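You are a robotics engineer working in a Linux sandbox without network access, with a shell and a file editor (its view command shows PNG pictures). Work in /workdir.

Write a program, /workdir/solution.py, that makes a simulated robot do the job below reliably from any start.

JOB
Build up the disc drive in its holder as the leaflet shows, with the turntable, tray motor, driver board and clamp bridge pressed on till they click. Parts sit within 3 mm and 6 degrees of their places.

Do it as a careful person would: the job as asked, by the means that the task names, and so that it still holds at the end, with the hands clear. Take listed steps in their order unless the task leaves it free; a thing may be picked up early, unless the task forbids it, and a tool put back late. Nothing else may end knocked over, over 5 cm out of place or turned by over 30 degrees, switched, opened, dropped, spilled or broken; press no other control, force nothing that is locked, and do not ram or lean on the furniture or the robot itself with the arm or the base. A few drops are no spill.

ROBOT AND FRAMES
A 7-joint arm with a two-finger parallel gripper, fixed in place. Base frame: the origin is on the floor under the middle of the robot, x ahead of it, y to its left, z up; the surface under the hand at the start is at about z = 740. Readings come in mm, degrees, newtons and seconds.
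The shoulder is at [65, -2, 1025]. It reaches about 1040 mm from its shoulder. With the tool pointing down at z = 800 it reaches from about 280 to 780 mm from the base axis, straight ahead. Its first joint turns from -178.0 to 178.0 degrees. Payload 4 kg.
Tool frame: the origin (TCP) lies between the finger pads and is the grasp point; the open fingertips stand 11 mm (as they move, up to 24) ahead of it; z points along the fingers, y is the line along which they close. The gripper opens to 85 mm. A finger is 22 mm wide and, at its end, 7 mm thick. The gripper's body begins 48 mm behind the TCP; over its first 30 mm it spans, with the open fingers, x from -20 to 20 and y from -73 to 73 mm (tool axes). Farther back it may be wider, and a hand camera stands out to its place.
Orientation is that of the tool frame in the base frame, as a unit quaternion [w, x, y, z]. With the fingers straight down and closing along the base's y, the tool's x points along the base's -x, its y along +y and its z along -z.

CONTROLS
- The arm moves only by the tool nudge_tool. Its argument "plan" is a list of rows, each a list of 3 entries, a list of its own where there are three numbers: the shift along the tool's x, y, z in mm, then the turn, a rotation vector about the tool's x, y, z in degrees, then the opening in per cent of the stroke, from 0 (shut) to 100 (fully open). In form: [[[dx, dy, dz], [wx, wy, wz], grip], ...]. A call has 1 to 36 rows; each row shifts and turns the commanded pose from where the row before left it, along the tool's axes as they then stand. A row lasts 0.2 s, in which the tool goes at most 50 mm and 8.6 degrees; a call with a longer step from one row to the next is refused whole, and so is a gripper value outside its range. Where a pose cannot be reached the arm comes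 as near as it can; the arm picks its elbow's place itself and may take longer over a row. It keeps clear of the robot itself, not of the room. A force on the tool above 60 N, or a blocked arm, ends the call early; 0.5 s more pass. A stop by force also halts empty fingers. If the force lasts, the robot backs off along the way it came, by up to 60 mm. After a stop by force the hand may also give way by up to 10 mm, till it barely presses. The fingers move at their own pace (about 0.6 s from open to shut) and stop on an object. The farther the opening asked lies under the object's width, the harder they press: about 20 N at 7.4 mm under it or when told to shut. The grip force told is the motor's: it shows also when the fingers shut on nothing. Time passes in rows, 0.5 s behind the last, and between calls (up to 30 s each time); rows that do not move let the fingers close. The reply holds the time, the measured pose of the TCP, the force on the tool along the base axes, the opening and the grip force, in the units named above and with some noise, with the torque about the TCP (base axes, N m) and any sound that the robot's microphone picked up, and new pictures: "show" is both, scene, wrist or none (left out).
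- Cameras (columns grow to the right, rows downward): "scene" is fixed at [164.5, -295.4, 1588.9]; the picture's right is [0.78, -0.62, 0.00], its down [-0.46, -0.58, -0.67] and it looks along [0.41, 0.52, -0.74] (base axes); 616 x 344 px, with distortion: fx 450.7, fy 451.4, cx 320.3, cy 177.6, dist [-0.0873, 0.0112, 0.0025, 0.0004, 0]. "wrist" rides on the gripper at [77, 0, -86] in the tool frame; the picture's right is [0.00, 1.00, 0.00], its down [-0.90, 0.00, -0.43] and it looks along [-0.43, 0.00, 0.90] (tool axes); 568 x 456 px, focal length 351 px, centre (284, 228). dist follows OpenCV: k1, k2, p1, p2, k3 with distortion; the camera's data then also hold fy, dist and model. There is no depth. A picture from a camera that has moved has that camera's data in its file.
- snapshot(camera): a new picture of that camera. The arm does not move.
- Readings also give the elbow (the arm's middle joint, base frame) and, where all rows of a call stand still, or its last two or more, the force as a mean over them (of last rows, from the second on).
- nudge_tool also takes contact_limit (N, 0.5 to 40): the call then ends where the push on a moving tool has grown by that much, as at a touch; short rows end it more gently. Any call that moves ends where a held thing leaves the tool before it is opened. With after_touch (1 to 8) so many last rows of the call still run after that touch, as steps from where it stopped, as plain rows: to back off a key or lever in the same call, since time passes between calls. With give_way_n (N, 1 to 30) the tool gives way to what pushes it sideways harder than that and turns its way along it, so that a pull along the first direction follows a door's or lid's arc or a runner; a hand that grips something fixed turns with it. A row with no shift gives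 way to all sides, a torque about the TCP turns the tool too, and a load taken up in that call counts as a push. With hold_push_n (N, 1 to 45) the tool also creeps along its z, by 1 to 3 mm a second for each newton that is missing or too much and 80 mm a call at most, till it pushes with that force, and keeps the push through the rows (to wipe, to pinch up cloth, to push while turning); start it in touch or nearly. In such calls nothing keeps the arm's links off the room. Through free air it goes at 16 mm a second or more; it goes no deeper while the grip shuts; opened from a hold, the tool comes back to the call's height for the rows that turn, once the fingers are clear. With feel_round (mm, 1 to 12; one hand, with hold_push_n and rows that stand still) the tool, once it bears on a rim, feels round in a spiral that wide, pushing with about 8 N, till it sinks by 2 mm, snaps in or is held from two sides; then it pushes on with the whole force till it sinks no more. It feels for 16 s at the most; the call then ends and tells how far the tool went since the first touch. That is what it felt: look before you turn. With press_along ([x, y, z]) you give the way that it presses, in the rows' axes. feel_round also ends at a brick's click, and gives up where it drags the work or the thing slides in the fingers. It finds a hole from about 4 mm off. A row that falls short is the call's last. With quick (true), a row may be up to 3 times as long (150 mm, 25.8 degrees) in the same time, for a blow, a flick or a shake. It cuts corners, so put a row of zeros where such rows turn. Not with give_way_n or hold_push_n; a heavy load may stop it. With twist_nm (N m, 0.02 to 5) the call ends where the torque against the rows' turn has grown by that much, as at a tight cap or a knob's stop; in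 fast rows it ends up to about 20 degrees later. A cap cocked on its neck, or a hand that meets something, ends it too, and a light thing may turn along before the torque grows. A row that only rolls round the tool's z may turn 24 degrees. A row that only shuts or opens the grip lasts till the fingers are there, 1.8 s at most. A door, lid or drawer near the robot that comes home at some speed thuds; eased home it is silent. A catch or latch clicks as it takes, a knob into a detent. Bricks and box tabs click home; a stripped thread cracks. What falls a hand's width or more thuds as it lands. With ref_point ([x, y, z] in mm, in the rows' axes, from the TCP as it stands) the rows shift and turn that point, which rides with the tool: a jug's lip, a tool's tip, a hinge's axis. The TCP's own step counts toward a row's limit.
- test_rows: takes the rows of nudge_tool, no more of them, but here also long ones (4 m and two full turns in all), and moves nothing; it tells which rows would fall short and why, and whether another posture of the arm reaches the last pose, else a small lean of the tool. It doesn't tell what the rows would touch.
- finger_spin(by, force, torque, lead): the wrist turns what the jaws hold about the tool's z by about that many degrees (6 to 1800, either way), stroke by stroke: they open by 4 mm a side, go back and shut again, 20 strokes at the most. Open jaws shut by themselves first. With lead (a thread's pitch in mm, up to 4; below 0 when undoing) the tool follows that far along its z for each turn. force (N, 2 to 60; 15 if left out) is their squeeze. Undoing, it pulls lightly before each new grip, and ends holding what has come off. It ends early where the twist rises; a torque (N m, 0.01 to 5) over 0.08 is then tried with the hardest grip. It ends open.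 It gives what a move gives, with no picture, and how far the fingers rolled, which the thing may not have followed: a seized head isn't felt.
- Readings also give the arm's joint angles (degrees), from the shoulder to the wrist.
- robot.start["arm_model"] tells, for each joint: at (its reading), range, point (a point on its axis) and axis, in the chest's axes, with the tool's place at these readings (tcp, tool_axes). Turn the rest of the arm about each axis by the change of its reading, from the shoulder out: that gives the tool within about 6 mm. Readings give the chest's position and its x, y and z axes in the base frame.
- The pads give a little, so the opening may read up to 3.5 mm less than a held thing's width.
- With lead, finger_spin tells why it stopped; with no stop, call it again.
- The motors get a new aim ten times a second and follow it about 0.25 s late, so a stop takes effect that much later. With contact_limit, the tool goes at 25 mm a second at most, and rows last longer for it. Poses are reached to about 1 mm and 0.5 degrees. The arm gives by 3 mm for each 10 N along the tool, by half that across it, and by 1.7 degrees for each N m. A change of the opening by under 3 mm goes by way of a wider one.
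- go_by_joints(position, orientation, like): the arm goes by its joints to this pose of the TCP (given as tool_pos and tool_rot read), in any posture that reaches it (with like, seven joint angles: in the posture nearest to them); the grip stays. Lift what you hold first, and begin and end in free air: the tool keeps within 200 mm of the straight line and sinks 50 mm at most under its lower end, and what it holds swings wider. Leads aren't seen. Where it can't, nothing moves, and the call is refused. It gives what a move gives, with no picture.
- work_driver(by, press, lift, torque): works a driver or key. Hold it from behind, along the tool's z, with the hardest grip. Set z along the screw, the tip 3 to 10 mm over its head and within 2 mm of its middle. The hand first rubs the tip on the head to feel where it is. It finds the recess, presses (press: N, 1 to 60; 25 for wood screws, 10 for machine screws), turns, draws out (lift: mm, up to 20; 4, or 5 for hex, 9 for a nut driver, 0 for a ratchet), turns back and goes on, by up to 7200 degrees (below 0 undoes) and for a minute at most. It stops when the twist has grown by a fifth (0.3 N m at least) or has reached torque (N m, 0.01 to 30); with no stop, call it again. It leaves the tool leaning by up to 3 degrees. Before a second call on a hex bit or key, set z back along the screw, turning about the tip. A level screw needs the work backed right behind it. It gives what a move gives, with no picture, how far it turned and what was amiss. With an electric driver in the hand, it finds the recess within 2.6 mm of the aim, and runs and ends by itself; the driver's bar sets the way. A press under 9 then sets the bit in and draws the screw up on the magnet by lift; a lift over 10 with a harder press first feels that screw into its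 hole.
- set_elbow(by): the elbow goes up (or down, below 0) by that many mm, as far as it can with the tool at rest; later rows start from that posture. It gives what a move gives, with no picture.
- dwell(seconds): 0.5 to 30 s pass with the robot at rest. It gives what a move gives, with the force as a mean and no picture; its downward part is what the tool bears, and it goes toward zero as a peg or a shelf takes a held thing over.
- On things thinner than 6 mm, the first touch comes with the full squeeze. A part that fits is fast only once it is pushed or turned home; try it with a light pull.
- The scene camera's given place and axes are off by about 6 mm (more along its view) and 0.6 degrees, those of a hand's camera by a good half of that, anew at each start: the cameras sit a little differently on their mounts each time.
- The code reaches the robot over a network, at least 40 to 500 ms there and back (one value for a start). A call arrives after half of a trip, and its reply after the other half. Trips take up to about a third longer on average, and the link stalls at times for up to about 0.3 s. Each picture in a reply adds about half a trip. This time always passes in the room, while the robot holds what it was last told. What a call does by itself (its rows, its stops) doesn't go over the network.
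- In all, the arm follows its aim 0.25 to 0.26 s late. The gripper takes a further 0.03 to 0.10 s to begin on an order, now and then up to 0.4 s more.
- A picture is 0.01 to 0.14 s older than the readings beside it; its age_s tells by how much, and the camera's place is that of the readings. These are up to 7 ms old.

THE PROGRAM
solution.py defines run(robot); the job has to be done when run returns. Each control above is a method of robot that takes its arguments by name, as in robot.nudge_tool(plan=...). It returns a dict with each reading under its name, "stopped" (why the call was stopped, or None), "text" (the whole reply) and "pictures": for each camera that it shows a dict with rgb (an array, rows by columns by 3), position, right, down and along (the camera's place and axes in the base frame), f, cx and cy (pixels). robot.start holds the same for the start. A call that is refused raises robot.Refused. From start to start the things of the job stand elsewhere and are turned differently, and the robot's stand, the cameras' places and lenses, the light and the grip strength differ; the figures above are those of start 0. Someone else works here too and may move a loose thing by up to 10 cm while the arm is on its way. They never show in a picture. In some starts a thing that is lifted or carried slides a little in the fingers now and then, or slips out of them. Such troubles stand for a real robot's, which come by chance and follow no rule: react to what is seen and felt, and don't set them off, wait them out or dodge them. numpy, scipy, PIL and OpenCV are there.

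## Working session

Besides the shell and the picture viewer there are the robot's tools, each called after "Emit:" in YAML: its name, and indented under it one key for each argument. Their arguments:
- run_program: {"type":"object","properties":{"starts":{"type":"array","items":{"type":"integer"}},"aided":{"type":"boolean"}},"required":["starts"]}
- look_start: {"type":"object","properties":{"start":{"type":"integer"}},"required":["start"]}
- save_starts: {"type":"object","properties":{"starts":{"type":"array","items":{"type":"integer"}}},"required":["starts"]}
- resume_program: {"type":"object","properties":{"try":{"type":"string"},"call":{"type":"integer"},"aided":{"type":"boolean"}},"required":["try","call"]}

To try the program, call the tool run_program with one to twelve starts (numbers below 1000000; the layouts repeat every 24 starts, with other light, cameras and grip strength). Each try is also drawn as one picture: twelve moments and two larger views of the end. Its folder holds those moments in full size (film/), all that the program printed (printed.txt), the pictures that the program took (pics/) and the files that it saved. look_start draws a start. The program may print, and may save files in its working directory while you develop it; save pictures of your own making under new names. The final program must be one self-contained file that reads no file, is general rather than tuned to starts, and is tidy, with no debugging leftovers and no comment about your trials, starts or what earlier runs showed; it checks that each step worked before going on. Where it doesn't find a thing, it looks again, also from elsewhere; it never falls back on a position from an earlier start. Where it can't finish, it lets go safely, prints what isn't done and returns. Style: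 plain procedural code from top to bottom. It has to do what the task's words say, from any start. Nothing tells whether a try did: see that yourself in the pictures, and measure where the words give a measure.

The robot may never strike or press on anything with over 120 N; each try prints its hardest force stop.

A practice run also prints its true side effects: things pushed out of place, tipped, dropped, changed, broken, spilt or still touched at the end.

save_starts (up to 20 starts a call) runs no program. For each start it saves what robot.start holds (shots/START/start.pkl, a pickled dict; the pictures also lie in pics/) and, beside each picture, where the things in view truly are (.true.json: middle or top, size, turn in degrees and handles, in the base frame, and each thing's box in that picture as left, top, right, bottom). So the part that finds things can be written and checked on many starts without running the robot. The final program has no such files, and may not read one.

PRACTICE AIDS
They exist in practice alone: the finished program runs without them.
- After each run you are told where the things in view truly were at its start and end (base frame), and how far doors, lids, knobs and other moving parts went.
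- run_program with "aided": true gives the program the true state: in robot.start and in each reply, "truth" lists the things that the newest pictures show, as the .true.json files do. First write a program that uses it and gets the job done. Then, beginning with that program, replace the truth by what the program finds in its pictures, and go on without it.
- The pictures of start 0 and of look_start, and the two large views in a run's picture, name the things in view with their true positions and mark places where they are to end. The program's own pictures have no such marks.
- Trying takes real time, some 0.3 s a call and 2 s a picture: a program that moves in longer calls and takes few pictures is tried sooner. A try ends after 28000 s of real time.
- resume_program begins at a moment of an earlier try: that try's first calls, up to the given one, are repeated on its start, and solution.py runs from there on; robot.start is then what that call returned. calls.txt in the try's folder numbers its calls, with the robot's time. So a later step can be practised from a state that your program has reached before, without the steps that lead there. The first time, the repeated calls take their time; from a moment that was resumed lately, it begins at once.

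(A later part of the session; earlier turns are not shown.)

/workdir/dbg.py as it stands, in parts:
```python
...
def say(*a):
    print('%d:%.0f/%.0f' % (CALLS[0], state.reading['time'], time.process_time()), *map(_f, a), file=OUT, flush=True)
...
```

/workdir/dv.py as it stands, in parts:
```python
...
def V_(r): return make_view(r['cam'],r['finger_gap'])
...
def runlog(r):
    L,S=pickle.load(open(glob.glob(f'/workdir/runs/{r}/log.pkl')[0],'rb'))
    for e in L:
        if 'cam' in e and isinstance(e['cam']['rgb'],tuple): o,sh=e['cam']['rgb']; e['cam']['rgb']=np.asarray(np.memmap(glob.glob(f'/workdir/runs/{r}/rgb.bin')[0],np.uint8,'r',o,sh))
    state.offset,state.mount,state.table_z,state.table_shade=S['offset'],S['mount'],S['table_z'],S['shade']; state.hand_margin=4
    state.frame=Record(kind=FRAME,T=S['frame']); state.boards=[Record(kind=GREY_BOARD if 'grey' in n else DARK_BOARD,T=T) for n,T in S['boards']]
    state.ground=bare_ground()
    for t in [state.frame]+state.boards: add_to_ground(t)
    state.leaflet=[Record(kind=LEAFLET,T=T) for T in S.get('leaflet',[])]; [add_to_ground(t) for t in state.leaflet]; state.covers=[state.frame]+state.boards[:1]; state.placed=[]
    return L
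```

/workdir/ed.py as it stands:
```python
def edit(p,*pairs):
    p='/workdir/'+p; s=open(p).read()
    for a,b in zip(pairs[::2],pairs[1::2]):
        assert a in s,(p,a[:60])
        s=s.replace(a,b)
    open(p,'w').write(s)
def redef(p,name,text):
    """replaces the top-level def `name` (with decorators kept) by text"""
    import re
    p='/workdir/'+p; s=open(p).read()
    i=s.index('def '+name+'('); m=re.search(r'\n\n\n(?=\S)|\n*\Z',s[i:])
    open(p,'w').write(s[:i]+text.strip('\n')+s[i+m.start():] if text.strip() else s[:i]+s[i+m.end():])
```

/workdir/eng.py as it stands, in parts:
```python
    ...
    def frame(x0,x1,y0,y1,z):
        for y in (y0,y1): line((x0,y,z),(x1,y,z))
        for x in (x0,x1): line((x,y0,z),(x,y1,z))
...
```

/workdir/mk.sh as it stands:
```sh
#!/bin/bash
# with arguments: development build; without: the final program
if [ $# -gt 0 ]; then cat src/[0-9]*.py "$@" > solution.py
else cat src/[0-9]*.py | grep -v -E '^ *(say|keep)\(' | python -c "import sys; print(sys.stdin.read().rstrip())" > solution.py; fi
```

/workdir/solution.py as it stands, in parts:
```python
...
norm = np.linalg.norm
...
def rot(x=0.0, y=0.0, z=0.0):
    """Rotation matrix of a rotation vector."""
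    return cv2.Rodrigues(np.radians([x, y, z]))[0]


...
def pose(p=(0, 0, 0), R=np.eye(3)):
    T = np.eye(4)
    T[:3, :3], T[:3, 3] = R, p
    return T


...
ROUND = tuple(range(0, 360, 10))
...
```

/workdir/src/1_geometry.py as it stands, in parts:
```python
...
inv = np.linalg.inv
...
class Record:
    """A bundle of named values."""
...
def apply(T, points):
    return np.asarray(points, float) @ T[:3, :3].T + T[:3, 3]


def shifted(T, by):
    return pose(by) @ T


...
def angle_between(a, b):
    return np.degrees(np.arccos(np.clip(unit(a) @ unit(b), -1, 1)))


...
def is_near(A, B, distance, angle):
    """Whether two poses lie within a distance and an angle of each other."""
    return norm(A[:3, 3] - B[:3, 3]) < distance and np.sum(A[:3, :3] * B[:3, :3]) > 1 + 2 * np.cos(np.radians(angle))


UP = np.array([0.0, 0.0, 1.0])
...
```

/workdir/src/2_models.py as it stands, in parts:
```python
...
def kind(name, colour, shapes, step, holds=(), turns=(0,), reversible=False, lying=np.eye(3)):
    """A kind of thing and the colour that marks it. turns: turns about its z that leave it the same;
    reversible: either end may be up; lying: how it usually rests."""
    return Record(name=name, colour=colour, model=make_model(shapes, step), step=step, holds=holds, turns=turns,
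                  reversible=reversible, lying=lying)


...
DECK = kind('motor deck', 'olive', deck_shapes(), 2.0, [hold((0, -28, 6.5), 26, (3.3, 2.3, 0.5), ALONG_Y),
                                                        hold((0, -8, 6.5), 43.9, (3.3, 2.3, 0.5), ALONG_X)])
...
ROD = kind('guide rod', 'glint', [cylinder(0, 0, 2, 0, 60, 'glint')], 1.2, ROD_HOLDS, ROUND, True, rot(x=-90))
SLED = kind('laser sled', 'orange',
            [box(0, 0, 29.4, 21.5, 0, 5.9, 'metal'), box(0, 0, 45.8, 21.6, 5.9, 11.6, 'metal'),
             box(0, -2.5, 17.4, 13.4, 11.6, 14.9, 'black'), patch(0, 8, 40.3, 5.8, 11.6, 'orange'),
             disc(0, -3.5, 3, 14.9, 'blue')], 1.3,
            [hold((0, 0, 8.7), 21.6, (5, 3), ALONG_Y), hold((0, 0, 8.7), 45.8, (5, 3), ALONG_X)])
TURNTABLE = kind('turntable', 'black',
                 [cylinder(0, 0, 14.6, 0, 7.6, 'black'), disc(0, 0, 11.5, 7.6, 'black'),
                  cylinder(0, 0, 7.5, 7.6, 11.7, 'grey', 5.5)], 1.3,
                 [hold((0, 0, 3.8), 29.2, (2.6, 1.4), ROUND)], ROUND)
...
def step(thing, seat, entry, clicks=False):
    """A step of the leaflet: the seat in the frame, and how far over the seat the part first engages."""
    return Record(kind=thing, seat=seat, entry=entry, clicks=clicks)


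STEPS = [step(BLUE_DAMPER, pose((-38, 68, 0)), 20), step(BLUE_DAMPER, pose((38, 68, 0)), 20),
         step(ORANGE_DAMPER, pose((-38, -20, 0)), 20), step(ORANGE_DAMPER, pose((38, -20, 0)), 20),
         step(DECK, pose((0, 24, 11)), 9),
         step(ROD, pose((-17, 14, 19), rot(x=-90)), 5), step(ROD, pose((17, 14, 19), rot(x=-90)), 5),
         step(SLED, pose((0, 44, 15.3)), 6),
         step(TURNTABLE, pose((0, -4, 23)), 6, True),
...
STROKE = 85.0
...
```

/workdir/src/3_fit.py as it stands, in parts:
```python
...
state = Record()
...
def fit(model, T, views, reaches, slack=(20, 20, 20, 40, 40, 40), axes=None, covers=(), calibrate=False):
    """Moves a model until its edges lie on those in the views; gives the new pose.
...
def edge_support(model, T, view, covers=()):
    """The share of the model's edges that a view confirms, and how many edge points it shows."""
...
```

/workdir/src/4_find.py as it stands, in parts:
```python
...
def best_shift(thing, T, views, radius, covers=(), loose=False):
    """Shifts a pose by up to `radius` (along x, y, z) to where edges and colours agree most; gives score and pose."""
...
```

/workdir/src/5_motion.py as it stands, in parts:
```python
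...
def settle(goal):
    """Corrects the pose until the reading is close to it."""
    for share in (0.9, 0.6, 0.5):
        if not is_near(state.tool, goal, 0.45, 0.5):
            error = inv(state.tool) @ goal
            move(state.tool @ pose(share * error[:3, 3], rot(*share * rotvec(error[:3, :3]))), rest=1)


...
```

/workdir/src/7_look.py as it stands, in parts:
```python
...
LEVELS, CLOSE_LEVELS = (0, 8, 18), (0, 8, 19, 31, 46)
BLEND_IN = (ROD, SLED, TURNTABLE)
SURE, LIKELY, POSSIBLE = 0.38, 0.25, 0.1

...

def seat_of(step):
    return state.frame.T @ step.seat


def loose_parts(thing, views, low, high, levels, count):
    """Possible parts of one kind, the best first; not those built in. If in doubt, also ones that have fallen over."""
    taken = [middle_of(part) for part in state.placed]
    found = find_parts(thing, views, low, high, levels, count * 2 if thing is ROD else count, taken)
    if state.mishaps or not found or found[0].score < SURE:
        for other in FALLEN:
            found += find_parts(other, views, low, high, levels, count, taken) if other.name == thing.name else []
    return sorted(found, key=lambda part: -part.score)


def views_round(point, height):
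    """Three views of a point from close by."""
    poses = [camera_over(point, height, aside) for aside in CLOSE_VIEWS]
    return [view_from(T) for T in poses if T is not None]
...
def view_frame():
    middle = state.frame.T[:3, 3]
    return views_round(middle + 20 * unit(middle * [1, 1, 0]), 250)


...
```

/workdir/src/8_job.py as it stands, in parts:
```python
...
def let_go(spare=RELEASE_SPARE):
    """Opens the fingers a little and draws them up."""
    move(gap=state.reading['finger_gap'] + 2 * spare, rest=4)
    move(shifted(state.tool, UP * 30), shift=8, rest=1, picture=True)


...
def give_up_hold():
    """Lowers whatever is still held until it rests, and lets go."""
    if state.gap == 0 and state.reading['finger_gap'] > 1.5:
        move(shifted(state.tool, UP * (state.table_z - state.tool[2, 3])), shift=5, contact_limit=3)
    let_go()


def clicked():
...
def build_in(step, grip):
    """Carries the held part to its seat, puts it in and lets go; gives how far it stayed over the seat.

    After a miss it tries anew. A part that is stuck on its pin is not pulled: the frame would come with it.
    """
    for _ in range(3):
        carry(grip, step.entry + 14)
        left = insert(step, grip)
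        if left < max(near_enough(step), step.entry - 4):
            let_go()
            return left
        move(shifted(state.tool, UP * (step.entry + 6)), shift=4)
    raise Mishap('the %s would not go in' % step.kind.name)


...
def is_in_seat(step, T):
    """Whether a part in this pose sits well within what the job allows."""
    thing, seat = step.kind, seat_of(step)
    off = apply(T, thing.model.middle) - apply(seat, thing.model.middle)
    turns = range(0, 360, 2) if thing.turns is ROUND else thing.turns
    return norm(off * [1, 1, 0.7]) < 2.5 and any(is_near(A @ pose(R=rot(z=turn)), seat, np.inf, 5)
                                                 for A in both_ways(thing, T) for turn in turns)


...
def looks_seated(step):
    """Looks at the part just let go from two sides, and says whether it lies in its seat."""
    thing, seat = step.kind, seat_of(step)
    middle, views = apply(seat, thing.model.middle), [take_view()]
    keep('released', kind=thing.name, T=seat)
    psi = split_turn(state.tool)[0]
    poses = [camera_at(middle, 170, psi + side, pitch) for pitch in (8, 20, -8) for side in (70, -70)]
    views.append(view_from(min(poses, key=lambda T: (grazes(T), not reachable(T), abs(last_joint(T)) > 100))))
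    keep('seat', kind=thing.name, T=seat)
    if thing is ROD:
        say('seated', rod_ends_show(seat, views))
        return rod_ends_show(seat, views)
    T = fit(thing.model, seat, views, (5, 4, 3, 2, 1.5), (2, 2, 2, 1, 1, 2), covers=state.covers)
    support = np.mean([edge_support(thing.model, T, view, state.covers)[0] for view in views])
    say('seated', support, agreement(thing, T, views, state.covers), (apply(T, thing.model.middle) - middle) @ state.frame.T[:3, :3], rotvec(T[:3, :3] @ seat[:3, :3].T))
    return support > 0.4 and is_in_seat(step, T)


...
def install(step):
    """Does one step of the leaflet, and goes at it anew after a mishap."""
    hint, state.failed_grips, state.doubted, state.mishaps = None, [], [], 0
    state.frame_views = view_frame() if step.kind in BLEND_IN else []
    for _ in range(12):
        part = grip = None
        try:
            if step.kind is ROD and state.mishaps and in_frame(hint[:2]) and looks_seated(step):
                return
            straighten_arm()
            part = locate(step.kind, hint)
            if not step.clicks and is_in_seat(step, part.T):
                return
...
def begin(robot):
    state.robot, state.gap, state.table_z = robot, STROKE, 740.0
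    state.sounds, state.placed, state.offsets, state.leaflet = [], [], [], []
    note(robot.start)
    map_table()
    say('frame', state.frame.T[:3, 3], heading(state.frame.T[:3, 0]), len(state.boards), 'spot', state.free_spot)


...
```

View /workdir/v/a.png

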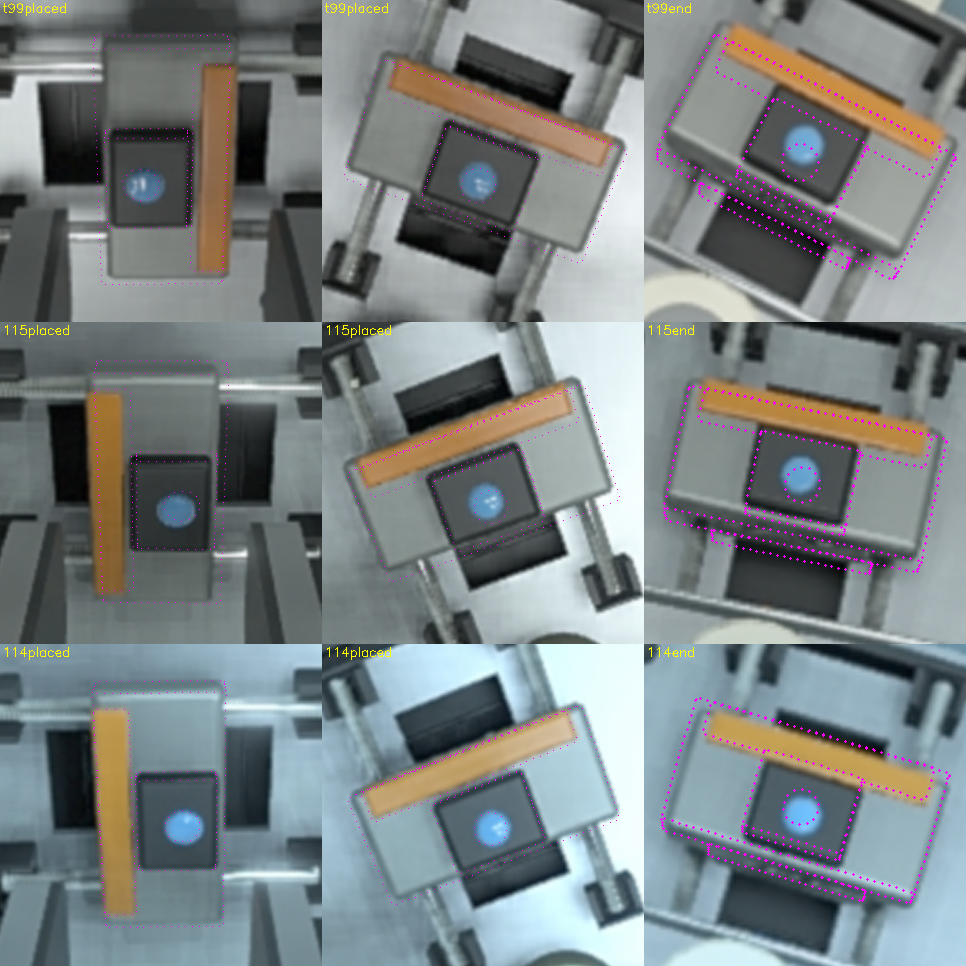

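```bash
cd /workdir; export OMP_NUM_THREADS=1 OPENBLAS_NUM_THREADS=1; cat > e1.py <<'E'
from ed import *
edit('src/7_look.py',
"BLEND_IN = (ROD, SLED, TURNTABLE)\n","ON_DECK = (ROD, SLED, TURNTABLE)\n",
'''def seat_of(step):
    return state.frame.T @ step.seat
''','''def seat_of(step):
    return shifted(state.frame.T @ step.seat, state.deck_shift * (step.kind in ON_DECK))


def fit_near(thing, T, views):
    """The pose that the views give for a part that is within a few mm of T and about level."""
    covers = [other for other in state.covers if not (other.kind is thing and is_near(other.T, T, 3, 3))]
    T = best_shift(thing, T, views, (3.5, 3.5, 2), covers)[1]
    return fit(thing.model, T, views, (3, 2, 2, 1.5), (2, 2, 2, 1, 1, 2), covers=covers)


def measure_deck(views):
    """The deck has some play on its posts. Finds how far it stands off its seat."""
    seat = next(part.T for part in state.placed if part.kind is DECK)
    state.deck_shift = np.clip((fit_near(DECK, seat, views) - seat)[:3, 3], -1.2, 1.2) * [1, 1, 0]
    say('deck', state.deck_shift)
''')
edit('src/8_job.py',
"""    T = fit(thing.model, seat, views, (5, 4, 3, 2, 1.5), (2, 2, 2, 1, 1, 2), covers=state.covers)
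""","""    T = fit_near(thing, seat, views)
""",
"""    state.frame_views = view_frame() if step.kind in BLEND_IN else []
""","""    state.frame_views = view_frame() if step.kind in ON_DECK else []
    if state.frame_views:
        measure_deck(state.frame_views)
""",
"""    state.robot, state.gap, state.table_z = robot, STROKE, 740.0
""","""    state.robot, state.gap, state.table_z, state.deck_shift = robot, STROKE, 740.0, np.zeros(3)
""",
"""    After a miss it tries anew. A part that is stuck on its pin is not pulled: the frame would come with it.
    \"\"\"
""","""    After a miss it tries anew. A part that is stuck on its pin is not pulled: the frame would come with it.
    Nothing guides the sled along its rods, so its place is trimmed before it is let go.
    \"\"\"
""",
"""            let_go()
            return left
""","""            if step.kind is SLED:
                settle(shifted(grip.end @ inv(grip.in_hand), UP * (left + 0.5)))
                say('trimmed', (state.tool @ grip.in_hand - grip.end)[:3, 3])
            let_go()
            return left
""")
edit('dv.py',"state.covers=[state.frame]+state.boards[:1]; state.placed=[]","state.covers=[state.frame]+state.boards[:1]; state.placed=[]; state.deck_shift=np.zeros(3)")
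E
python e1.py; grep -n BLEND_IN src/*; cat > t43.py <<'E'
from dv import *
for r in sys.argv[1:]:
    L=runlog(r); F=state.frame.T; base=state.covers[:]
    cks=sorted(int(re.findall(r'ck_(\d+)',f)[0]) for f in glob.glob(f'runs/{r}/ck_*.pkl'))
    out=[]
    for n,ck in enumerate(cks):
        state.placed=[Record(kind=s.kind,T=F@s.seat) for s in STEPS[:n]]; state.covers=base+state.placed; state.deck_shift=np.zeros(3)
        if STEPS[n].kind in ON_DECK:
            V=[V_(e) for e in L if ck<e['call']<=ck+4 and e['tag']=='view'][:3]
            d=((fit_near(DECK,state.placed[4].T,V)-state.placed[4].T)[:3,3]); out.append('[deck %.1f %.1f %.1f]'%tuple(d))
        end=(cks+[9999])[n+1]
        i=[i for i,e in enumerate(L) if e['tag']=='seat' and ck<e['call']<=end and e['kind']==STEPS[n].kind.name]
        if i and STEPS[n].kind is not ROD:
            i=i[-1]; V=[V_(L[i-1]),V_(L[i])]; K=STEPS[n].kind; S=seat_of(STEPS[n]); t=time.time()
            T=fit_near(K,S,V); sup=np.mean([edge_support(K.model,T,v,state.covers)[0] for v in V])
            off=apply(T,K.model.middle)-apply(S,K.model.middle)
            out.append('%s %.1f %.1f %.1f a%.0f s%.2f%s;'%(K.name[:3]+K.name[-3:],*off,angle_between(T[:3,2],UP),sup,'' if is_in_seat(STEPS[n],T) else ' !!!'))
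    print(r,' '.join(out),flush=True)
E
python t43.py 031_start{98,99,101,102,103,107,114,115}
```

```text
031_start98 bluper 0.4 0.4 -0.3 a0 s0.73; bluper 0.3 -0.7 0.7 a1 s0.71; oraper -0.8 0.3 -0.1 a0 s0.80; oraper -0.5 -0.6 -0.6 a0 s0.70; moteck -0.5 1.1 0.2 a0 s0.82; [deck -0.5 1.1 0.3] [deck 0.9 0.7 0.7] [deck 0.5 0.8 0.8] lasled 2.3 0.8 -0.2 a1 s0.66; [deck 0.5 0.8 0.4] turble 0.2 0.5 0.4 a0 s0.81; larear 0.0 0.1 -0.1 a1 s0.73; trator 0.1 0.6 0.2 a0 s0.59; douear 0.2 0.8 0.2 a1 s0.70; driard 0.4 -0.1 -0.4 a0 s0.81; cladge 0.3 0.4 -0.2 a0 s0.85; disper -0.5 0.7 0.1 a1 s0.72;
031_start99 bluper 0.2 0.1 0.3 a1 s0.75; bluper -0.3 -0.2 0.4 a0 s0.69; oraper -0.5 -0.4 0.4 a0 s0.71; oraper -0.5 -0.5 -0.3 a0 s0.55; moteck -0.7 0.2 -0.2 a0 s0.80; [deck -0.8 0.5 0.5] [deck -1.1 0.1 0.4] [deck -1.0 0.0 0.8] lasled 1.2 0.5 0.5 a1 s0.69; [deck -0.9 -0.1 0.5] turble -0.9 0.2 -0.4 a0 s0.76; larear 0.3 0.6 0.3 a1 s0.73; trator -0.6 0.5 -0.4 a0 s0.62; douear 0.1 0.1 -0.5 a0 s0.71; driard 0.5 -0.0 -0.2 a0 s0.80; cladge 0.3 0.2 0.1 a0 s0.86; disper 0.8 0.5 -0.6 a1 s0.76;
031_start101 bluper 0.1 -0.1 0.0 a1 s0.70; bluper -0.1 -0.4 -0.3 a1 s0.70; oraper 0.2 0.1 0.8 a1 s0.76; oraper -0.2 -0.7 0.9 a1 s0.75; moteck 0.6 0.2 0.4 a0 s0.83; [deck 0.3 0.3 0.4] [deck -0.5 0.1 0.6] [deck -0.5 0.2 0.7] lasled 0.2 0.6 0.2 a1 s0.70; [deck -0.3 0.3 0.7] turble -0.1 0.2 0.2 a0 s0.80; larear -0.2 0.5 -0.2 a1 s0.73; trator -0.2 0.4 0.4 a0 s0.59; douear -0.5 1.0 0.6 a1 s0.71; driard -0.4 0.2 -0.1 a1 s0.80; cladge 0.2 0.1 0.3 a1 s0.85; disper 0.6 0.5 0.6 a0 s0.72;
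031_start102 bluper 0.7 -0.1 0.0 a1 s0.79; bluper 0.4 -0.5 0.1 a1 s0.82; oraper -0.3 -0.1 0.2 a0 s0.79; oraper 0.5 -0.3 2.1 a1 s0.86; moteck 0.1 0.3 0.0 a0 s0.84; [deck 0.1 0.2 0.2] [deck -0.0 0.2 0.2] [deck -0.1 0.5 0.4] lasled 1.1 0.3 0.3 a1 s0.78; [deck -0.1 0.5 -0.3] turble -0.5 -0.2 0.3 a0 s0.79; larear 0.3 0.6 0.2 a0 s0.74; trator -0.1 0.5 -0.2 a0 s0.59; douear -0.1 -0.0 0.1 a0 s0.67; driard 0.0 0.1 -0.2 a1 s0.83; cladge -0.0 0.3 0.4 a1 s0.85; disper 0.1 0.2 0.5 a0 s0.81;
031_start103 bluper 0.1 0.3 -0.3 a0 s0.78; bluper 0.2 0.5 0.1 a0 s0.76; oraper 0.2 0.3 0.6 a0 s0.79; oraper -0.8 -0.5 -0.1 a0 s0.73; moteck -0.0 0.2 0.1 a0 s0.86; [deck -0.0 0.1 0.2] [deck -0.7 -0.3 0.1] [deck -0.7 0.7 0.1] lasled 0.9 0.0 -0.1 a1 s0.74; [deck -0.9 0.7 0.2] turble -0.0 0.2 0.3 a0 s0.81; larear 0.1 0.3 0.1 a0 s0.74; trator -0.5 1.0 0.9 a1 s0.61; douear -0.1 0.6 0.3 a0 s0.64; driard 0.0 0.0 -0.4 a1 s0.82; cladge 0.2 0.3 0.0 a0 s0.83; disper 0.1 -0.5 -0.2 a0 s0.82;
031_start107 bluper 0.7 0.3 0.4 a0 s0.56; bluper 0.5 -0.4 0.4 a1 s0.60; oraper -0.5 0.0 1.8 a0 s0.66; oraper 0.5 0.2 0.8 a1 s0.57; moteck 0.9 -0.7 0.6 a0 s0.72; [deck 0.8 -0.8 1.2] [deck 0.1 -0.2 1.0] [deck 0.8 0.2 0.8] lasled 0.0 -0.8 -0.2 a1 s0.60; [deck 0.9 -0.2 0.7] turble 0.5 -0.2 0.2 a0 s0.73; larear 0.5 0.6 0.4 a1 s0.71; trator -0.5 0.2 0.2 a1 s0.60; douear 0.5 0.2 -0.2 a0 s0.69; driard 0.1 0.0 -0.0 a0 s0.71; cladge 0.3 0.5 0.6 a0 s0.69; disper 0.0 -0.5 -0.0 a1 s0.60;
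031_start114 bluper 0.3 0.4 0.2 a1 s0.76; bluper -0.3 -0.7 -0.3 a1 s0.72; oraper -0.2 0.8 1.4 a0 s0.69; oraper 0.2 -0.1 0.5 a0 s0.68; moteck 0.2 -0.6 0.3 a0 s0.84; [deck -0.0 -0.4 0.7] [deck 0.8 -0.1 0.5] [deck 0.8 -0.3 0.7] lasled 0.4 -0.4 0.3 a1 s0.74; [deck 0.7 -0.3 0.6] turble -0.1 -0.4 0.3 a0 s0.77; larear 0.3 0.5 0.2 a1 s0.73; trator -0.1 0.5 0.5 a0 s0.60; douear 0.3 0.2 -0.9 a0 s0.73; driard 0.0 0.1 -0.7 a1 s0.84; cladge -0.2 -0.1 -0.2 a0 s0.85; disper 0.2 0.3 0.3 a0 s0.75;
031_start115 bluper 0.3 0.7 -0.5 a1 s0.73; bluper 0.1 -0.6 -0.4 a1 s0.75; oraper -0.8 0.7 0.2 a1 s0.71; oraper 0.4 0.6 -0.1 a1 s0.75; moteck -0.6 0.3 -0.3 a0 s0.82; [deck -0.6 0.3 0.3] [deck -0.3 -0.9 -0.0] [deck 0.1 -0.7 0.2] lasled 1.5 0.5 -0.1 a1 s0.69; [deck 0.1 -0.4 0.7] turble 0.1 -0.4 0.3 a0 s0.79; larear 0.0 0.4 -0.1 a1 s0.72; trator -0.1 -0.0 -1.2 a0 s0.64; douear 0.4 -0.1 0.1 a0 s0.60; driard -0.1 -0.2 -0.4 a0 s0.80; cladge 0.1 0.1 -0.2 a0 s0.87; disper -0.5 0.1 -0.3 a0 s0.75;
```

```bash
cd /workdir; cat > e1.py <<'E'
from ed import *
edit('src/8_job.py',
"""    turns = range(0, 360, 2) if thing.turns is ROUND else thing.turns
    return norm(off * [1, 1, 0.7]) < 2.5 and any(is_near(A @ pose(R=rot(z=turn)), seat, np.inf, 5)
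                                                 for A in both_ways(thing, T) for turn in turns)
""","""    turns = range(0, 360, 2) if thing.turns is ROUND else thing.turns
    aligned = any(is_near(A @ pose(R=rot(z=turn)), seat, np.inf, 5) for A in both_ways(thing, T) for turn in turns)
    return aligned and norm(off * [1, 1, 0.7]) < (2.0 if thing is SLED else 2.5)
""")
E
python e1.py; sh mk.sh dbg.py; python -m py_compile solution.py
```

```text
(no output)
```

Emit:
run_program:
  starts: [96,100,105,106,108,109,112,113]

```text
start 96: the program ran to its end; ended at 1276 s after 420 calls; force stops 0; side effects: none; picture: runs/032_start96/film.png
truly, at the start (base frame, mm): orange damper middle [366.0, 367.0, 745.0], turned -132.0 degrees; orange damper middle [753.0, 100.0, 745.0], turned 79.0 degrees; blue damper middle [428.0, 175.0, 745.0], turned 175.0 degrees; blue damper middle [403.0, 135.0, 745.0], turned 7.0 degrees; motor deck middle [568.0, 535.0, 765.0], turned 90.0 degrees; guide rod middle [442.0, 372.0, 742.0], turned -25.0 degrees; guide rod middle [682.0, 85.0, 750.0], turned -68.0 degrees; laser sled middle [603.0, 204.0, 751.0], turned -169.0 degrees; large gear middle [766.0, 5.0, 746.0], turned -49.0 degrees; double gear middle [518.0, 95.0, 757.0], turned 18.0 degrees; disc clamper middle [535.0, 185.0, 757.0], turned 103.0 degrees; turntable middle [737.0, 305.0, 746.0], turned 114.0 degrees; tray motor middle [464.0, 15.0, 753.0], turned 93.0 degrees; driver board middle [680.0, 38.0, 762.0], turned -90.0 degrees; clamp bridge middle [678.0, 492.0, 762.0], turned -90.0 degrees; drive frame middle [570.0, 300.0, 770.0], turned -90.0 degrees
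truly, at the end (base frame, mm): motor deck middle [594.0, 300.0, 768.0], turned -90.0 degrees; guide rod middle [614.0, 317.0, 767.0], turned -90.0 degrees; guide rod middle [614.0, 283.0, 767.0], turned -90.0 degrees; laser sled middle [614.0, 299.0, 771.0], turned -90.0 degrees; large gear middle [512.0, 270.0, 754.0], turned -38.0 degrees; double gear middle [512.0, 297.0, 757.0], turned -130.0 degrees; disc clamper middle [565.0, 300.0, 795.0], turned 84.0 degrees; tray motor middle [512.0, 320.0, 758.0], turned -178.0 degrees; driver board middle [512.0, 345.0, 762.0], turned -89.0 degrees; clamp bridge middle [566.0, 300.0, 792.0], turned -90.0 degrees; drive frame middle [570.0, 300.0, 770.0], turned -90.0 degrees; parts board middle [595.0, 95.0, 751.0], turned -90.0 degrees; parts board middle [613.0, 492.0, 749.0], turned -90.0 degrees; white plug middle [516.0, -92.0, 746.0], turned 90.0 degrees; disc drive leaflet middle [884.0, 314.0, 873.0], turned -88.0 degrees; orange plug middle [598.0, -90.0, 746.0], turned 90.0 degrees
Trying again: the double gear is no longer where it was seen
The drive is built up.

start 100: the program ran to its end; ended at 1079 s after 352 calls; force stops 6, the hardest at 70 N; side effects: none; picture: runs/032_start100/film.png
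truly, at the start (base frame, mm): orange damper middle [584.0, 391.0, 748.0], turned 37.0 degrees; orange damper middle [360.0, 97.0, 745.0], turned -50.0 degrees; blue damper middle [431.0, 69.0, 745.0], turned 78.0 degrees; blue damper middle [450.0, 242.0, 745.0], turned 133.0 degrees; motor deck middle [530.0, 528.0, 755.0], turned -62.0 degrees; guide rod middle [783.0, 426.0, 747.0], turned -166.0 degrees; guide rod middle [490.0, 306.0, 742.0], turned 56.0 degrees; laser sled middle [805.0, -13.0, 748.0], turned 50.0 degrees; large gear middle [776.0, 347.0, 746.0], turned 153.0 degrees; double gear middle [731.0, 120.0, 757.0], turned -128.0 degrees; disc clamper middle [421.0, 190.0, 749.0], turned -108.0 degrees; turntable middle [651.0, -61.0, 752.0], turned 64.0 degrees; tray motor middle [652.0, 85.0, 757.0], turned 51.0 degrees; driver board middle [730.0, 38.0, 762.0], turned -90.0 degrees; clamp bridge middle [745.0, 514.0, 762.0], turned -91.0 degrees; parts board middle [645.0, 95.0, 751.0], turned -90.0 degrees
truly, at the end (base frame, mm): orange damper middle [604.0, 267.0, 758.0], turned -92.0 degrees; orange damper middle [358.0, 300.0, 745.0], turned -131.0 degrees; blue damper middle [669.0, 263.0, 754.0], turned 98.0 degrees; blue damper middle [668.0, 339.0, 754.0], turned 123.0 degrees; motor deck middle [530.0, 528.0, 755.0], turned -62.0 degrees; guide rod middle [783.0, 426.0, 747.0], turned -166.0 degrees; guide rod middle [490.0, 306.0, 742.0], turned 56.0 degrees; laser sled middle [805.0, -13.0, 748.0], turned 50.0 degrees; large gear middle [776.0, 347.0, 746.0], turned 153.0 degrees; double gear middle [731.0, 120.0, 757.0], turned -128.0 degrees; disc clamper middle [421.0, 190.0, 749.0], turned -108.0 degrees; turntable middle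 [651.0, -61.0, 752.0], turned 64.0 degrees; tray motor middle [652.0, 85.0, 757.0], turned 51.0 degrees; driver board middle [730.0, 38.0, 762.0], turned -90.0 degrees; clamp bridge middle [745.0, 514.0, 762.0], turned -91.0 degrees; drive frame middle [601.0, 300.0, 775.0], turned -89.0 degrees
Trying again: the orange damper is not seen in its seat
Trying again: the fingers met something on the way down
Trying again: the orange damper is not between the fingers
Trying again: the orange damper is no longer where it was seen
Trying again: a move ended early (stopped in row 6: the held thing left the tool; the commanded pose is now the measured one)
Trying again: the fingers met something on the way down
Trying again: the fingers met something on the way down
Trying again: the fingers met something on the way down
Trying again: the orange damper is not seen in its seat
Trying again: the orange damper is not seen in its seat
Trying again: the orange damper would not go in
Stopped, because the orange damper could not be put in. Not built in: orange damper, motor deck, guide rod, guide rod, laser sled, turntable, large gear, tray motor, double gear, driver board, clamp bridge, disc clamper.

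start 105: the program ran to its end; ended at 1108 s after 355 calls; force stops 0; side effects: none; picture: runs/032_start105/film.png
truly, at the start (base frame, mm): orange damper middle [474.0, 201.0, 745.0], turned -123.0 degrees; orange damper middle [755.0, 194.0, 745.0], turned -56.0 degrees; blue damper middle [688.0, -7.0, 753.0], turned 81.0 degrees; blue damper middle [657.0, 53.0, 747.0], turned 180.0 degrees; motor deck middle [431.0, 394.0, 754.0], turned 144.0 degrees; guide rod middle [654.0, -182.0, 742.0], turned -95.0 degrees; guide rod middle [514.0, -97.0, 742.0], turned -172.0 degrees; laser sled middle [402.0, 27.0, 748.0], turned 95.0 degrees; large gear middle [411.0, -61.0, 746.0], turned 70.0 degrees; double gear middle [845.0, -178.0, 749.0], turned -135.0 degrees; disc clamper middle [457.0, 42.0, 749.0], turned -108.0 degrees; turntable middle [774.0, 85.0, 746.0], turned 112.0 degrees; tray motor middle [413.0, 89.0, 750.0], turned -4.0 degrees; driver board middle [730.0, -112.0, 762.0], turned -90.0 degrees; clamp bridge middle [643.0, 326.0, 762.0], turned -111.0 degrees; parts board middle [582.0, 349.0, 749.0], turned -111.0 degrees
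truly, at the end (base frame, mm): motor deck middle [644.0, 150.0, 768.0], turned -90.0 degrees; guide rod middle [664.0, 167.0, 767.0], turned -90.0 degrees; guide rod middle [664.0, 133.0, 767.0], turned -90.0 degrees; laser sled middle [664.0, 150.0, 771.0], turned -90.0 degrees; large gear middle [563.0, 120.0, 754.0], turned 90.0 degrees; double gear middle [562.0, 147.0, 757.0], turned -155.0 degrees; disc clamper middle [616.0, 150.0, 795.0], turned -118.0 degrees; tray motor middle [562.0, 170.0, 758.0], turned 75.0 degrees; driver board middle [562.0, 195.0, 762.0], turned -90.0 degrees; clamp bridge middle [616.0, 150.0, 792.0], turned -90.0 degrees; drive frame middle [620.0, 150.0, 770.0], turned -90.0 degrees; parts board middle [645.0, -55.0, 751.0], turned -90.0 degrees; parts board middle [582.0, 349.0, 749.0], turned -111.0 degrees; disc drive leaflet middle [936.0, 115.0, 873.0], turned -90.0 degrees; white plug middle [566.0, -242.0, 746.0], turned 90.0 degrees; orange plug middle [648.0, -240.0, 746.0], turned 90.0 degrees
The drive is built up.

start 106: the program ran to its end; ended at 1140 s after 374 calls; force stops 0; side effects: none; picture: runs/032_start106/film.png
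truly, at the start (base frame, mm): orange damper middle [449.0, 184.0, 745.0], turned 35.0 degrees; orange damper middle [725.0, 259.0, 745.0], turned -16.0 degrees; blue damper middle [448.0, -92.0, 745.0], turned -94.0 degrees; blue damper middle [701.0, 179.0, 745.0], turned -169.0 degrees; motor deck middle [455.0, 468.0, 754.0], turned -30.0 degrees; guide rod middle [749.0, 173.0, 742.0], turned -173.0 degrees; guide rod middle [620.0, 14.0, 750.0], turned 156.0 degrees; laser sled middle [605.0, -63.0, 752.0], turned -22.0 degrees; large gear middle [368.0, 256.0, 746.0], turned 90.0 degrees; double gear middle [416.0, 130.0, 749.0], turned 114.0 degrees; disc clamper middle [425.0, -10.0, 749.0], turned 3.0 degrees; turntable middle [396.0, -111.0, 746.0], turned 53.0 degrees; tray motor middle [735.0, 115.0, 750.0], turned 96.0 degrees; driver board middle [680.0, -12.0, 762.0], turned -90.0 degrees; clamp bridge middle [688.0, 455.0, 762.0], turned -105.0 degrees; drive frame middle [570.0, 250.0, 770.0], turned -90.0 degrees
truly, at the end (base frame, mm): motor deck middle [595.0, 250.0, 768.0], turned -90.0 degrees; guide rod middle [615.0, 268.0, 767.0], turned 90.0 degrees; guide rod middle [615.0, 233.0, 767.0], turned 90.0 degrees; laser sled middle [613.0, 250.0, 771.0], turned -90.0 degrees; large gear middle [512.0, 220.0, 754.0], turned 70.0 degrees; double gear middle [512.0, 247.0, 757.0], turned 134.0 degrees; disc clamper middle [567.0, 250.0, 795.0], turned 3.0 degrees; tray motor middle [512.0, 270.0, 758.0], turned 178.0 degrees; driver board middle [512.0, 295.0, 762.0], turned -90.0 degrees; clamp bridge middle [566.0, 250.0, 792.0], turned -90.0 degrees; drive frame middle [570.0, 250.0, 770.0], turned -90.0 degrees; parts board middle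 [595.0, 45.0, 751.0], turned -90.0 degrees; parts board middle [626.0, 472.0, 749.0], turned -105.0 degrees; disc drive leaflet middle [885.0, 210.0, 873.0], turned -91.0 degrees; white plug middle [516.0, -142.0, 746.0], turned 90.0 degrees; orange plug middle [598.0, -140.0, 746.0], turned 90.0 degrees
Trying again: the guide rod is not between the fingers
The drive is built up.

start 108: the program ran to its end; ended at 944 s after 376 calls; force stops 0; side effects: none; picture: runs/032_start108/film.png
truly, at the start (base frame, mm): orange damper middle [403.0, 167.0, 745.0], turned 129.0 degrees; orange damper middle [431.0, -136.0, 745.0], turned 29.0 degrees; blue damper middle [437.0, 322.0, 745.0], turned 115.0 degrees; blue damper middle [768.0, -84.0, 745.0], turned -175.0 degrees; motor deck middle [574.0, 417.0, 759.0], turned -127.0 degrees; guide rod middle [744.0, -50.0, 742.0], turned -157.0 degrees; guide rod middle [733.0, -187.0, 742.0], turned 102.0 degrees; laser sled middle [422.0, 39.0, 748.0], turned 139.0 degrees; large gear middle [728.0, 92.0, 746.0], turned 71.0 degrees; double gear middle [638.0, -18.0, 757.0], turned 57.0 degrees; disc clamper middle [655.0, -198.0, 749.0], turned 50.0 degrees; turntable middle [398.0, -222.0, 746.0], turned -77.0 degrees; tray motor middle [497.0, 21.0, 757.0], turned -75.0 degrees; driver board middle [680.0, -112.0, 762.0], turned -90.0 degrees; clamp bridge middle [683.0, 332.0, 762.0], turned -85.0 degrees; drive frame middle [570.0, 150.0, 770.0], turned -90.0 degrees
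truly, at the end (base frame, mm): motor deck middle [595.0, 150.0, 768.0], turned -90.0 degrees; guide rod middle [615.0, 133.0, 767.0], turned -90.0 degrees; guide rod middle [615.0, 167.0, 767.0], turned 90.0 degrees; laser sled middle [614.0, 150.0, 771.0], turned -90.0 degrees; large gear middle [512.0, 120.0, 754.0], turned 71.0 degrees; double gear middle [512.0, 147.0, 757.0], turned -163.0 degrees; disc clamper middle [566.0, 149.0, 795.0], turned 40.0 degrees; tray motor middle [512.0, 169.0, 758.0], turned 15.0 degrees; driver board middle [512.0, 195.0, 762.0], turned -90.0 degrees; clamp bridge middle [566.0, 150.0, 792.0], turned -90.0 degrees; drive frame middle [570.0, 150.0, 770.0], turned -90.0 degrees; parts board middle [595.0, -55.0, 751.0], turned -90.0 degrees; parts board middle [618.0, 327.0, 749.0], turned -85.0 degrees; disc drive leaflet middle [879.0, 167.0, 873.0], turned -91.0 degrees; white plug middle [516.0, -242.0, 746.0], turned 90.0 degrees; orange plug middle [598.0, -240.0, 746.0], turned 90.0 degrees
Trying again: the orange damper is no longer where it was seen
The drive is built up.

start 109: the program ran to its end; ended at 1332 s after 453 calls; force stops 0; side effects: none; picture: runs/032_start109/film.png
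truly, at the start (base frame, mm): orange damper middle [494.0, 180.0, 745.0], turned -93.0 degrees; orange damper middle [763.0, -127.0, 745.0], turned -37.0 degrees; blue damper middle [838.0, 115.0, 747.0], turned -12.0 degrees; blue damper middle [662.0, -117.0, 745.0], turned 89.0 degrees; motor deck middle [594.0, 480.0, 761.0], turned -6.0 degrees; guide rod middle [715.0, -173.0, 742.0], turned -12.0 degrees; guide rod middle [504.0, 3.0, 742.0], turned 175.0 degrees; laser sled middle [538.0, -167.0, 748.0], turned 98.0 degrees; large gear middle [788.0, 288.0, 746.0], turned 88.0 degrees; double gear middle [536.0, 273.0, 749.0], turned 76.0 degrees; disc clamper middle [721.0, 35.0, 757.0], turned 60.0 degrees; turntable middle [455.0, 95.0, 746.0], turned -28.0 degrees; tray motor middle [633.0, 16.0, 757.0], turned 63.0 degrees; driver board middle [803.0, -47.0, 762.0], turned -91.0 degrees; clamp bridge middle [754.0, 442.0, 762.0], turned -81.0 degrees; drive frame middle [670.0, 200.0, 770.0], turned -90.0 degrees
truly, at the end (base frame, mm): motor deck middle [695.0, 201.0, 768.0], turned -90.0 degrees; guide rod middle [715.0, 184.0, 767.0], turned 90.0 degrees; guide rod middle [715.0, 218.0, 767.0], turned 90.0 degrees; laser sled middle [716.0, 201.0, 771.0], turned -91.0 degrees; large gear middle [612.0, 170.0, 754.0], turned 87.0 degrees; double gear middle [612.0, 197.0, 757.0], turned 136.0 degrees; disc clamper middle [667.0, 200.0, 795.0], turned 60.0 degrees; tray motor middle [612.0, 220.0, 758.0], turned 153.0 degrees; driver board middle [612.0, 245.0, 762.0], turned -90.0 degrees; clamp bridge middle [666.0, 200.0, 792.0], turned 90.0 degrees; drive frame middle [670.0, 200.0, 770.0], turned -90.0 degrees; parts board middle [719.0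, 11.0, 751.0], turned -91.0 degrees; parts board middle [690.0, 432.0, 749.0], turned -81.0 degrees; disc drive leaflet middle [978.0, 165.0, 873.0], turned -90.0 degrees; white plug middle [616.0, -192.0, 746.0], turned 90.0 degrees; orange plug middle [698.0, -190.0, 746.0], turned 90.0 degrees
Trying again: the guide rod is not between the fingers
Trying again: the guide rod is not seen in its seat
Trying again: the guide rod is no longer where it was seen
Trying again: the turntable is no longer where it was seen
The drive is built up.

start 112: the program ran to its end; ended at 987 s after 375 calls; force stops 0; side effects: none; picture: runs/032_start112/film.png
truly, at the start (base frame, mm): orange damper middle [738.0, -57.0, 749.0], turned -135.0 degrees; orange damper middle [477.0, 276.0, 745.0], turned 87.0 degrees; blue damper middle [788.0, 76.0, 745.0], turned -173.0 degrees; blue damper middle [482.0, 44.0, 745.0], turned 98.0 degrees; motor deck middle [528.0, 535.0, 763.0], turned -54.0 degrees; guide rod middle [641.0, 122.0, 750.0], turned 45.0 degrees; guide rod middle [508.0, -12.0, 747.0], turned -63.0 degrees; laser sled middle [605.0, -101.0, 748.0], turned -68.0 degrees; large gear middle [820.0, 9.0, 746.0], turned -66.0 degrees; double gear middle [404.0, 132.0, 749.0], turned -51.0 degrees; disc clamper middle [753.0, 198.0, 749.0], turned -147.0 degrees; turntable middle [759.0, 347.0, 746.0], turned 114.0 degrees; tray motor middle [468.0, 152.0, 750.0], turned 153.0 degrees; driver board middle [730.0, -12.0, 762.0], turned -90.0 degrees; clamp bridge middle [656.0, 478.0, 762.0], turned -91.0 degrees; drive frame middle [620.0, 250.0, 770.0], turned -90.0 degrees
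truly, at the end (base frame, mm): motor deck middle [645.0, 251.0, 768.0], turned -90.0 degrees; guide rod middle [665.0, 234.0, 767.0], turned 90.0 degrees; guide rod middle [665.0, 268.0, 767.0], turned -90.0 degrees; laser sled middle [665.0, 251.0, 771.0], turned -90.0 degrees; large gear middle [562.0, 221.0, 754.0], turned -57.0 degrees; double gear middle [562.0, 247.0, 757.0], turned -21.0 degrees; disc clamper middle [616.0, 251.0, 795.0], turned -157.0 degrees; tray motor middle [562.0, 270.0, 758.0], turned -137.0 degrees; driver board middle [562.0, 296.0, 762.0], turned -90.0 degrees; clamp bridge middle [616.0, 251.0, 792.0], turned -90.0 degrees; drive frame middle [620.0, 251.0, 770.0], turned -90.0 degrees; parts board middle [645.0, 45.0, 751.0], turned -90.0 degrees; parts board middle [591.0, 479.0, 749.0], turned -91.0 degrees; disc drive leaflet middle [911.0, 324.0, 873.0], turned -88.0 degrees; white plug middle [566.0, -142.0, 746.0], turned 90.0 degrees; orange plug middle [648.0, -140.0, 746.0], turned 90.0 degrees
Trying again: the orange damper is not between the fingers
Trying again: the guide rod is not between the fingers
The drive is built up.

start 113: the program ran to its end; ended at 1252 s after 402 calls; force stops 0; side effects: none; picture: runs/032_start113/film.png
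truly, at the start (base frame, mm): orange damper middle [724.0, 192.0, 745.0], turned -52.0 degrees; orange damper middle [513.0, -14.0, 753.0], turned 8.0 degrees; blue damper middle [737.0, 344.0, 745.0], turned -62.0 degrees; blue damper middle [635.0, 118.0, 753.0], turned 77.0 degrees; motor deck middle [368.0, 459.0, 764.0], turned 6.0 degrees; guide rod middle [403.0, -23.0, 742.0], turned -157.0 degrees; guide rod middle [606.0, -102.0, 742.0], turned -175.0 degrees; laser sled middle [797.0, -63.0, 748.0], turned -151.0 degrees; large gear middle [433.0, 120.0, 746.0], turned 164.0 degrees; double gear middle [591.0, 87.0, 757.0], turned -19.0 degrees; disc clamper middle [557.0, 135.0, 757.0], turned 87.0 degrees; turntable middle [513.0, -80.0, 746.0], turned -171.0 degrees; tray motor middle [435.0, 291.0, 750.0], turned 117.0 degrees; driver board middle [680.0, -12.0, 762.0], turned -90.0 degrees; clamp bridge middle [543.0, 461.0, 762.0], turned -78.0 degrees; parts board middle [480.0, 448.0, 749.0], turned -78.0 degrees
truly, at the end (base frame, mm): motor deck middle [594.0, 250.0, 768.0], turned -90.0 degrees; guide rod middle [614.0, 267.0, 767.0], turned -90.0 degrees; guide rod middle [614.0, 233.0, 767.0], turned -90.0 degrees; laser sled middle [613.0, 251.0, 771.0], turned -89.0 degrees; large gear middle [512.0, 220.0, 754.0], turned 154.0 degrees; double gear middle [512.0, 247.0, 757.0], turned 100.0 degrees; disc clamper middle [566.0, 250.0, 795.0], turned 77.0 degrees; tray motor middle [512.0, 269.0, 758.0], turned 177.0 degrees; driver board middle [512.0, 295.0, 762.0], turned -90.0 degrees; clamp bridge middle [566.0, 250.0, 792.0], turned -90.0 degrees; drive frame middle [570.0, 250.0, 770.0], turned -90.0 degrees; parts board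 middle [595.0, 45.0, 751.0], turned -90.0 degrees; parts board middle [480.0, 448.0, 749.0], turned -78.0 degrees; disc drive leaflet middle [872.0, 276.0, 873.0], turned -89.0 degrees; white plug middle [516.0, -142.0, 746.0], turned 90.0 degrees; orange plug middle [598.0, -140.0, 746.0], turned 90.0 degrees
The drive is built up.
```

```bash
cd /workdir; awk '/checkpoint 2/{p=1} p' runs/032_start100/say.txt | cut -c1-170 | head -70
```

```text
73:204/40 ---- checkpoint 2 299580 208084
76:214/45 orange damper 0.78 [359.54  96.92 745.46] tilt 0.00 cost 3.20 True 14.60 6 0 (20.00 [-2.74  7.52  0.  ]) (40.03 [-5.17  6.17  0.  ])
78:220/45 before grip 0.62
83:227/45 down False [-0.42 -0.46  0.04]
84:229/45 shut 14.40 [0.1, 0.4, -0.8]
84:229/45 in hand 14.40 0.63 [-0.44 -0.19 -0.  ]
86:236/45 in hand 14.40 0.65 [-0.01 -0.01 -0.01]
91:245/45 lowered [ 0.28 -0.01 -0.49] [-0.6, 0.7, -0.2]
94:252/46 seated 0.74 0.61 [-0.48  0.15  0.63] [-0.25  0.16  0.  ]
94:252/46 ---- checkpoint 3 299580 213244
97:267/59 orange damper 0.66 [584.24 390.61 747.71] tilt 20.94 cost 0.46 False 14.60 6 0 (95.82 [-12.87  -1.31   0.  ]) (45.68 [ 5.72 -5.59  0.  ])
98:278/59 before grip 0.46
103:284/59 down False [-1.24  0.26  0.34]
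104:286/59 shut 15.10 [0.1, -1.6, -0.1]
104:286/59 in hand 15.10 0.67 [-0.39  0.17 -0.  ]
106:293/59 in hand 15.10 0.70 [-0.01 -0.28 -0.  ]
107:296/59 aside [ 0.14 -1.05 -1.15]
112:307/62 orange damper 0.78 [359.11 299.55 745.46] tilt 0.00 cost 1.93 True 14.60 6 0 (40.00 [-5.14  6.13  0.  ]) (-49.97 [ 6.1   5.19 -0.  ])
114:313/62 before grip 0.72
119:320/62 down False [0.36 0.69 0.3 ]
120:322/62 shut 14.70 [-0.7, -0.1, 0.0]
120:322/62 in hand 14.70 0.64 [-0.45 -0.07  0.  ]
122:329/63 NOTE slid 5.50 2.01
122:329/63 in hand 14.10 0.52 [0.   0.13 5.5 ]
127:336/63 lowered [ 0.55 -0.08 14.77] [0.1, -0.6, 0.8]
128:339/63 pushed 6 [ 0.75  0.22 14.67] [-0.2, -1.7, 4.4]
129:356/63    >> the tool went since the first touch: [1.3, 3.5, 0.0]
129:356/63 pushed 8 [ 1.85  3.72 14.67] [-2.1, -5.4, 10.4]
133:366/63 seated 0.44 0.19 [ 1.13  3.18 -0.81] [ 0.01 -0.02 -0.  ]
138:378/64 pressed 5 [-0.27  0.53 -0.18]
140:383/64 seated 0.33 0.14 [-0.    2.89 -1.83] [ 0.09  0.05 -0.  ]
140:383/64 MISHAP the orange damper is not seen in its seat
148:408/102 orange damper 0.53 [607.82 264.63 755.6 ] tilt 89.14 cost 119.27 False 10.90 6 0 (-62.14 [-17.27 -10.12   0.  ]) (45.68 [-0. -0.  0.])
149:443/102 before grip 0.55
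154:450/102 down True [0.88 1.63 9.68]
155:451/102 MISHAP the fingers met something on the way down
161:466/130 orange damper 0.59 [608.73 264.74 755.33] tilt 89.99 cost 117.41 False 10.90 6 0 (117.64 [-17.71  -9.29   0.  ]) (45.68 [-0. -0.  0.])
162:498/130 before grip 0.49
165:503/130 down False [-0.2  -1.17  0.34]
166:510/130 shut 15.90 [-5.0, -1.7, 1.9]
166:510/130 MISHAP the orange damper is not between the fingers
174:526/157 orange damper 0.57 [608.45 263.96 755.71] tilt 89.28 cost 120.72 False 10.90 6 0 (-61.92 [ 9.17  4.06 -0.  ]) (45.68 [-0. -0.  0.])
175:557/157 before grip 0.00
175:557/157 MISHAP the orange damper is no longer where it was seen
180:569/182 orange damper 0.61 [608.56 264.03 755.37] tilt 89.57 cost 120.46 False 10.90 6 0 (-63.24 [ 9.12  4.12 -0.  ]) (45.68 [-0. -0.  0.])
181:599/182 before grip 0.00
186:606/182 down False [-0.12  0.08  0.61]
187:613/182 shut 15.80 [-3.8, -2.0, 2.3]
187:613/182 in hand 15.80 0.14 [-0.05  0.21 -0.  ]
189:617/182    >> stopped in row 6: the held thing left the tool; the commanded pose is now the measured one
189:617/182 MISHAP a move ended early (stopped in row 6: the held thing left the tool; the commanded pose is now the measured one)
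198:641/201 orange damper 0.56 [572.15 338.07 760.23] tilt 2.55 cost 2.15 True 14.60 6 0 (-15.74 [ 2.8   5.22 -0.  ]) (-49.97 [ 6.1   5.19 -0.  ])
199:658/201 before grip 0.28
201:661/201    >> stopped in row 2: the arm was blocked (hand on something outside); the commanded pose is n
204:665/201 down True [ 5.28  8.6  32.86]
205:667/201 MISHAP the fingers met something on the way down
210:678/213 orange damper 0.55 [572.96 337.39 760.18] tilt 0.88 cost 2.05 True 14.60 6 0 (29.97 [ 4.75 -7.4   0.  ]) (130.03 [ 6.1   5.19 -0.  ])
211:692/213 before grip 0.34
215:698/213 down True [-0.27 -0.72  3.57]
216:700/213 MISHAP the fingers met something on the way down
221:710/226 orange damper 0.56 [572.61 337.92 761.11] tilt 3.70 cost 2.46 True 14.60 6 0 (154.80 [ 0.18 -6.29  0.  ]) (-49.97 [ 6.1   5.19 -0.  ])
222:728/226 before grip 0.23
224:731/226    >> stopped in row 2: the force on the tool passed its limit at 60 N (the readings are from af
227:735/226 down True [ 2.04  4.8  25.5 ]
228:737/226 MISHAP the fingers met something on the way down
234:751/237 orange damper 0.53 [580.01 339.47 761.23] tilt 2.89 cost 2.30 True 14.60 6 0 (-2.81 [ 3.27  8.35 -0.  ]) (-49.97 [ 6.1   5.19 -0.  ])
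235:765/238 before grip 0.29
240:772/238 down False [-0.12 -0.3   0.25]
241:774/238 shut 14.90 [-0.6, 0.6, 0.5]
241:774/238 in hand 14.90 0.42 [ 0.11 -0.04  0.  ]
```

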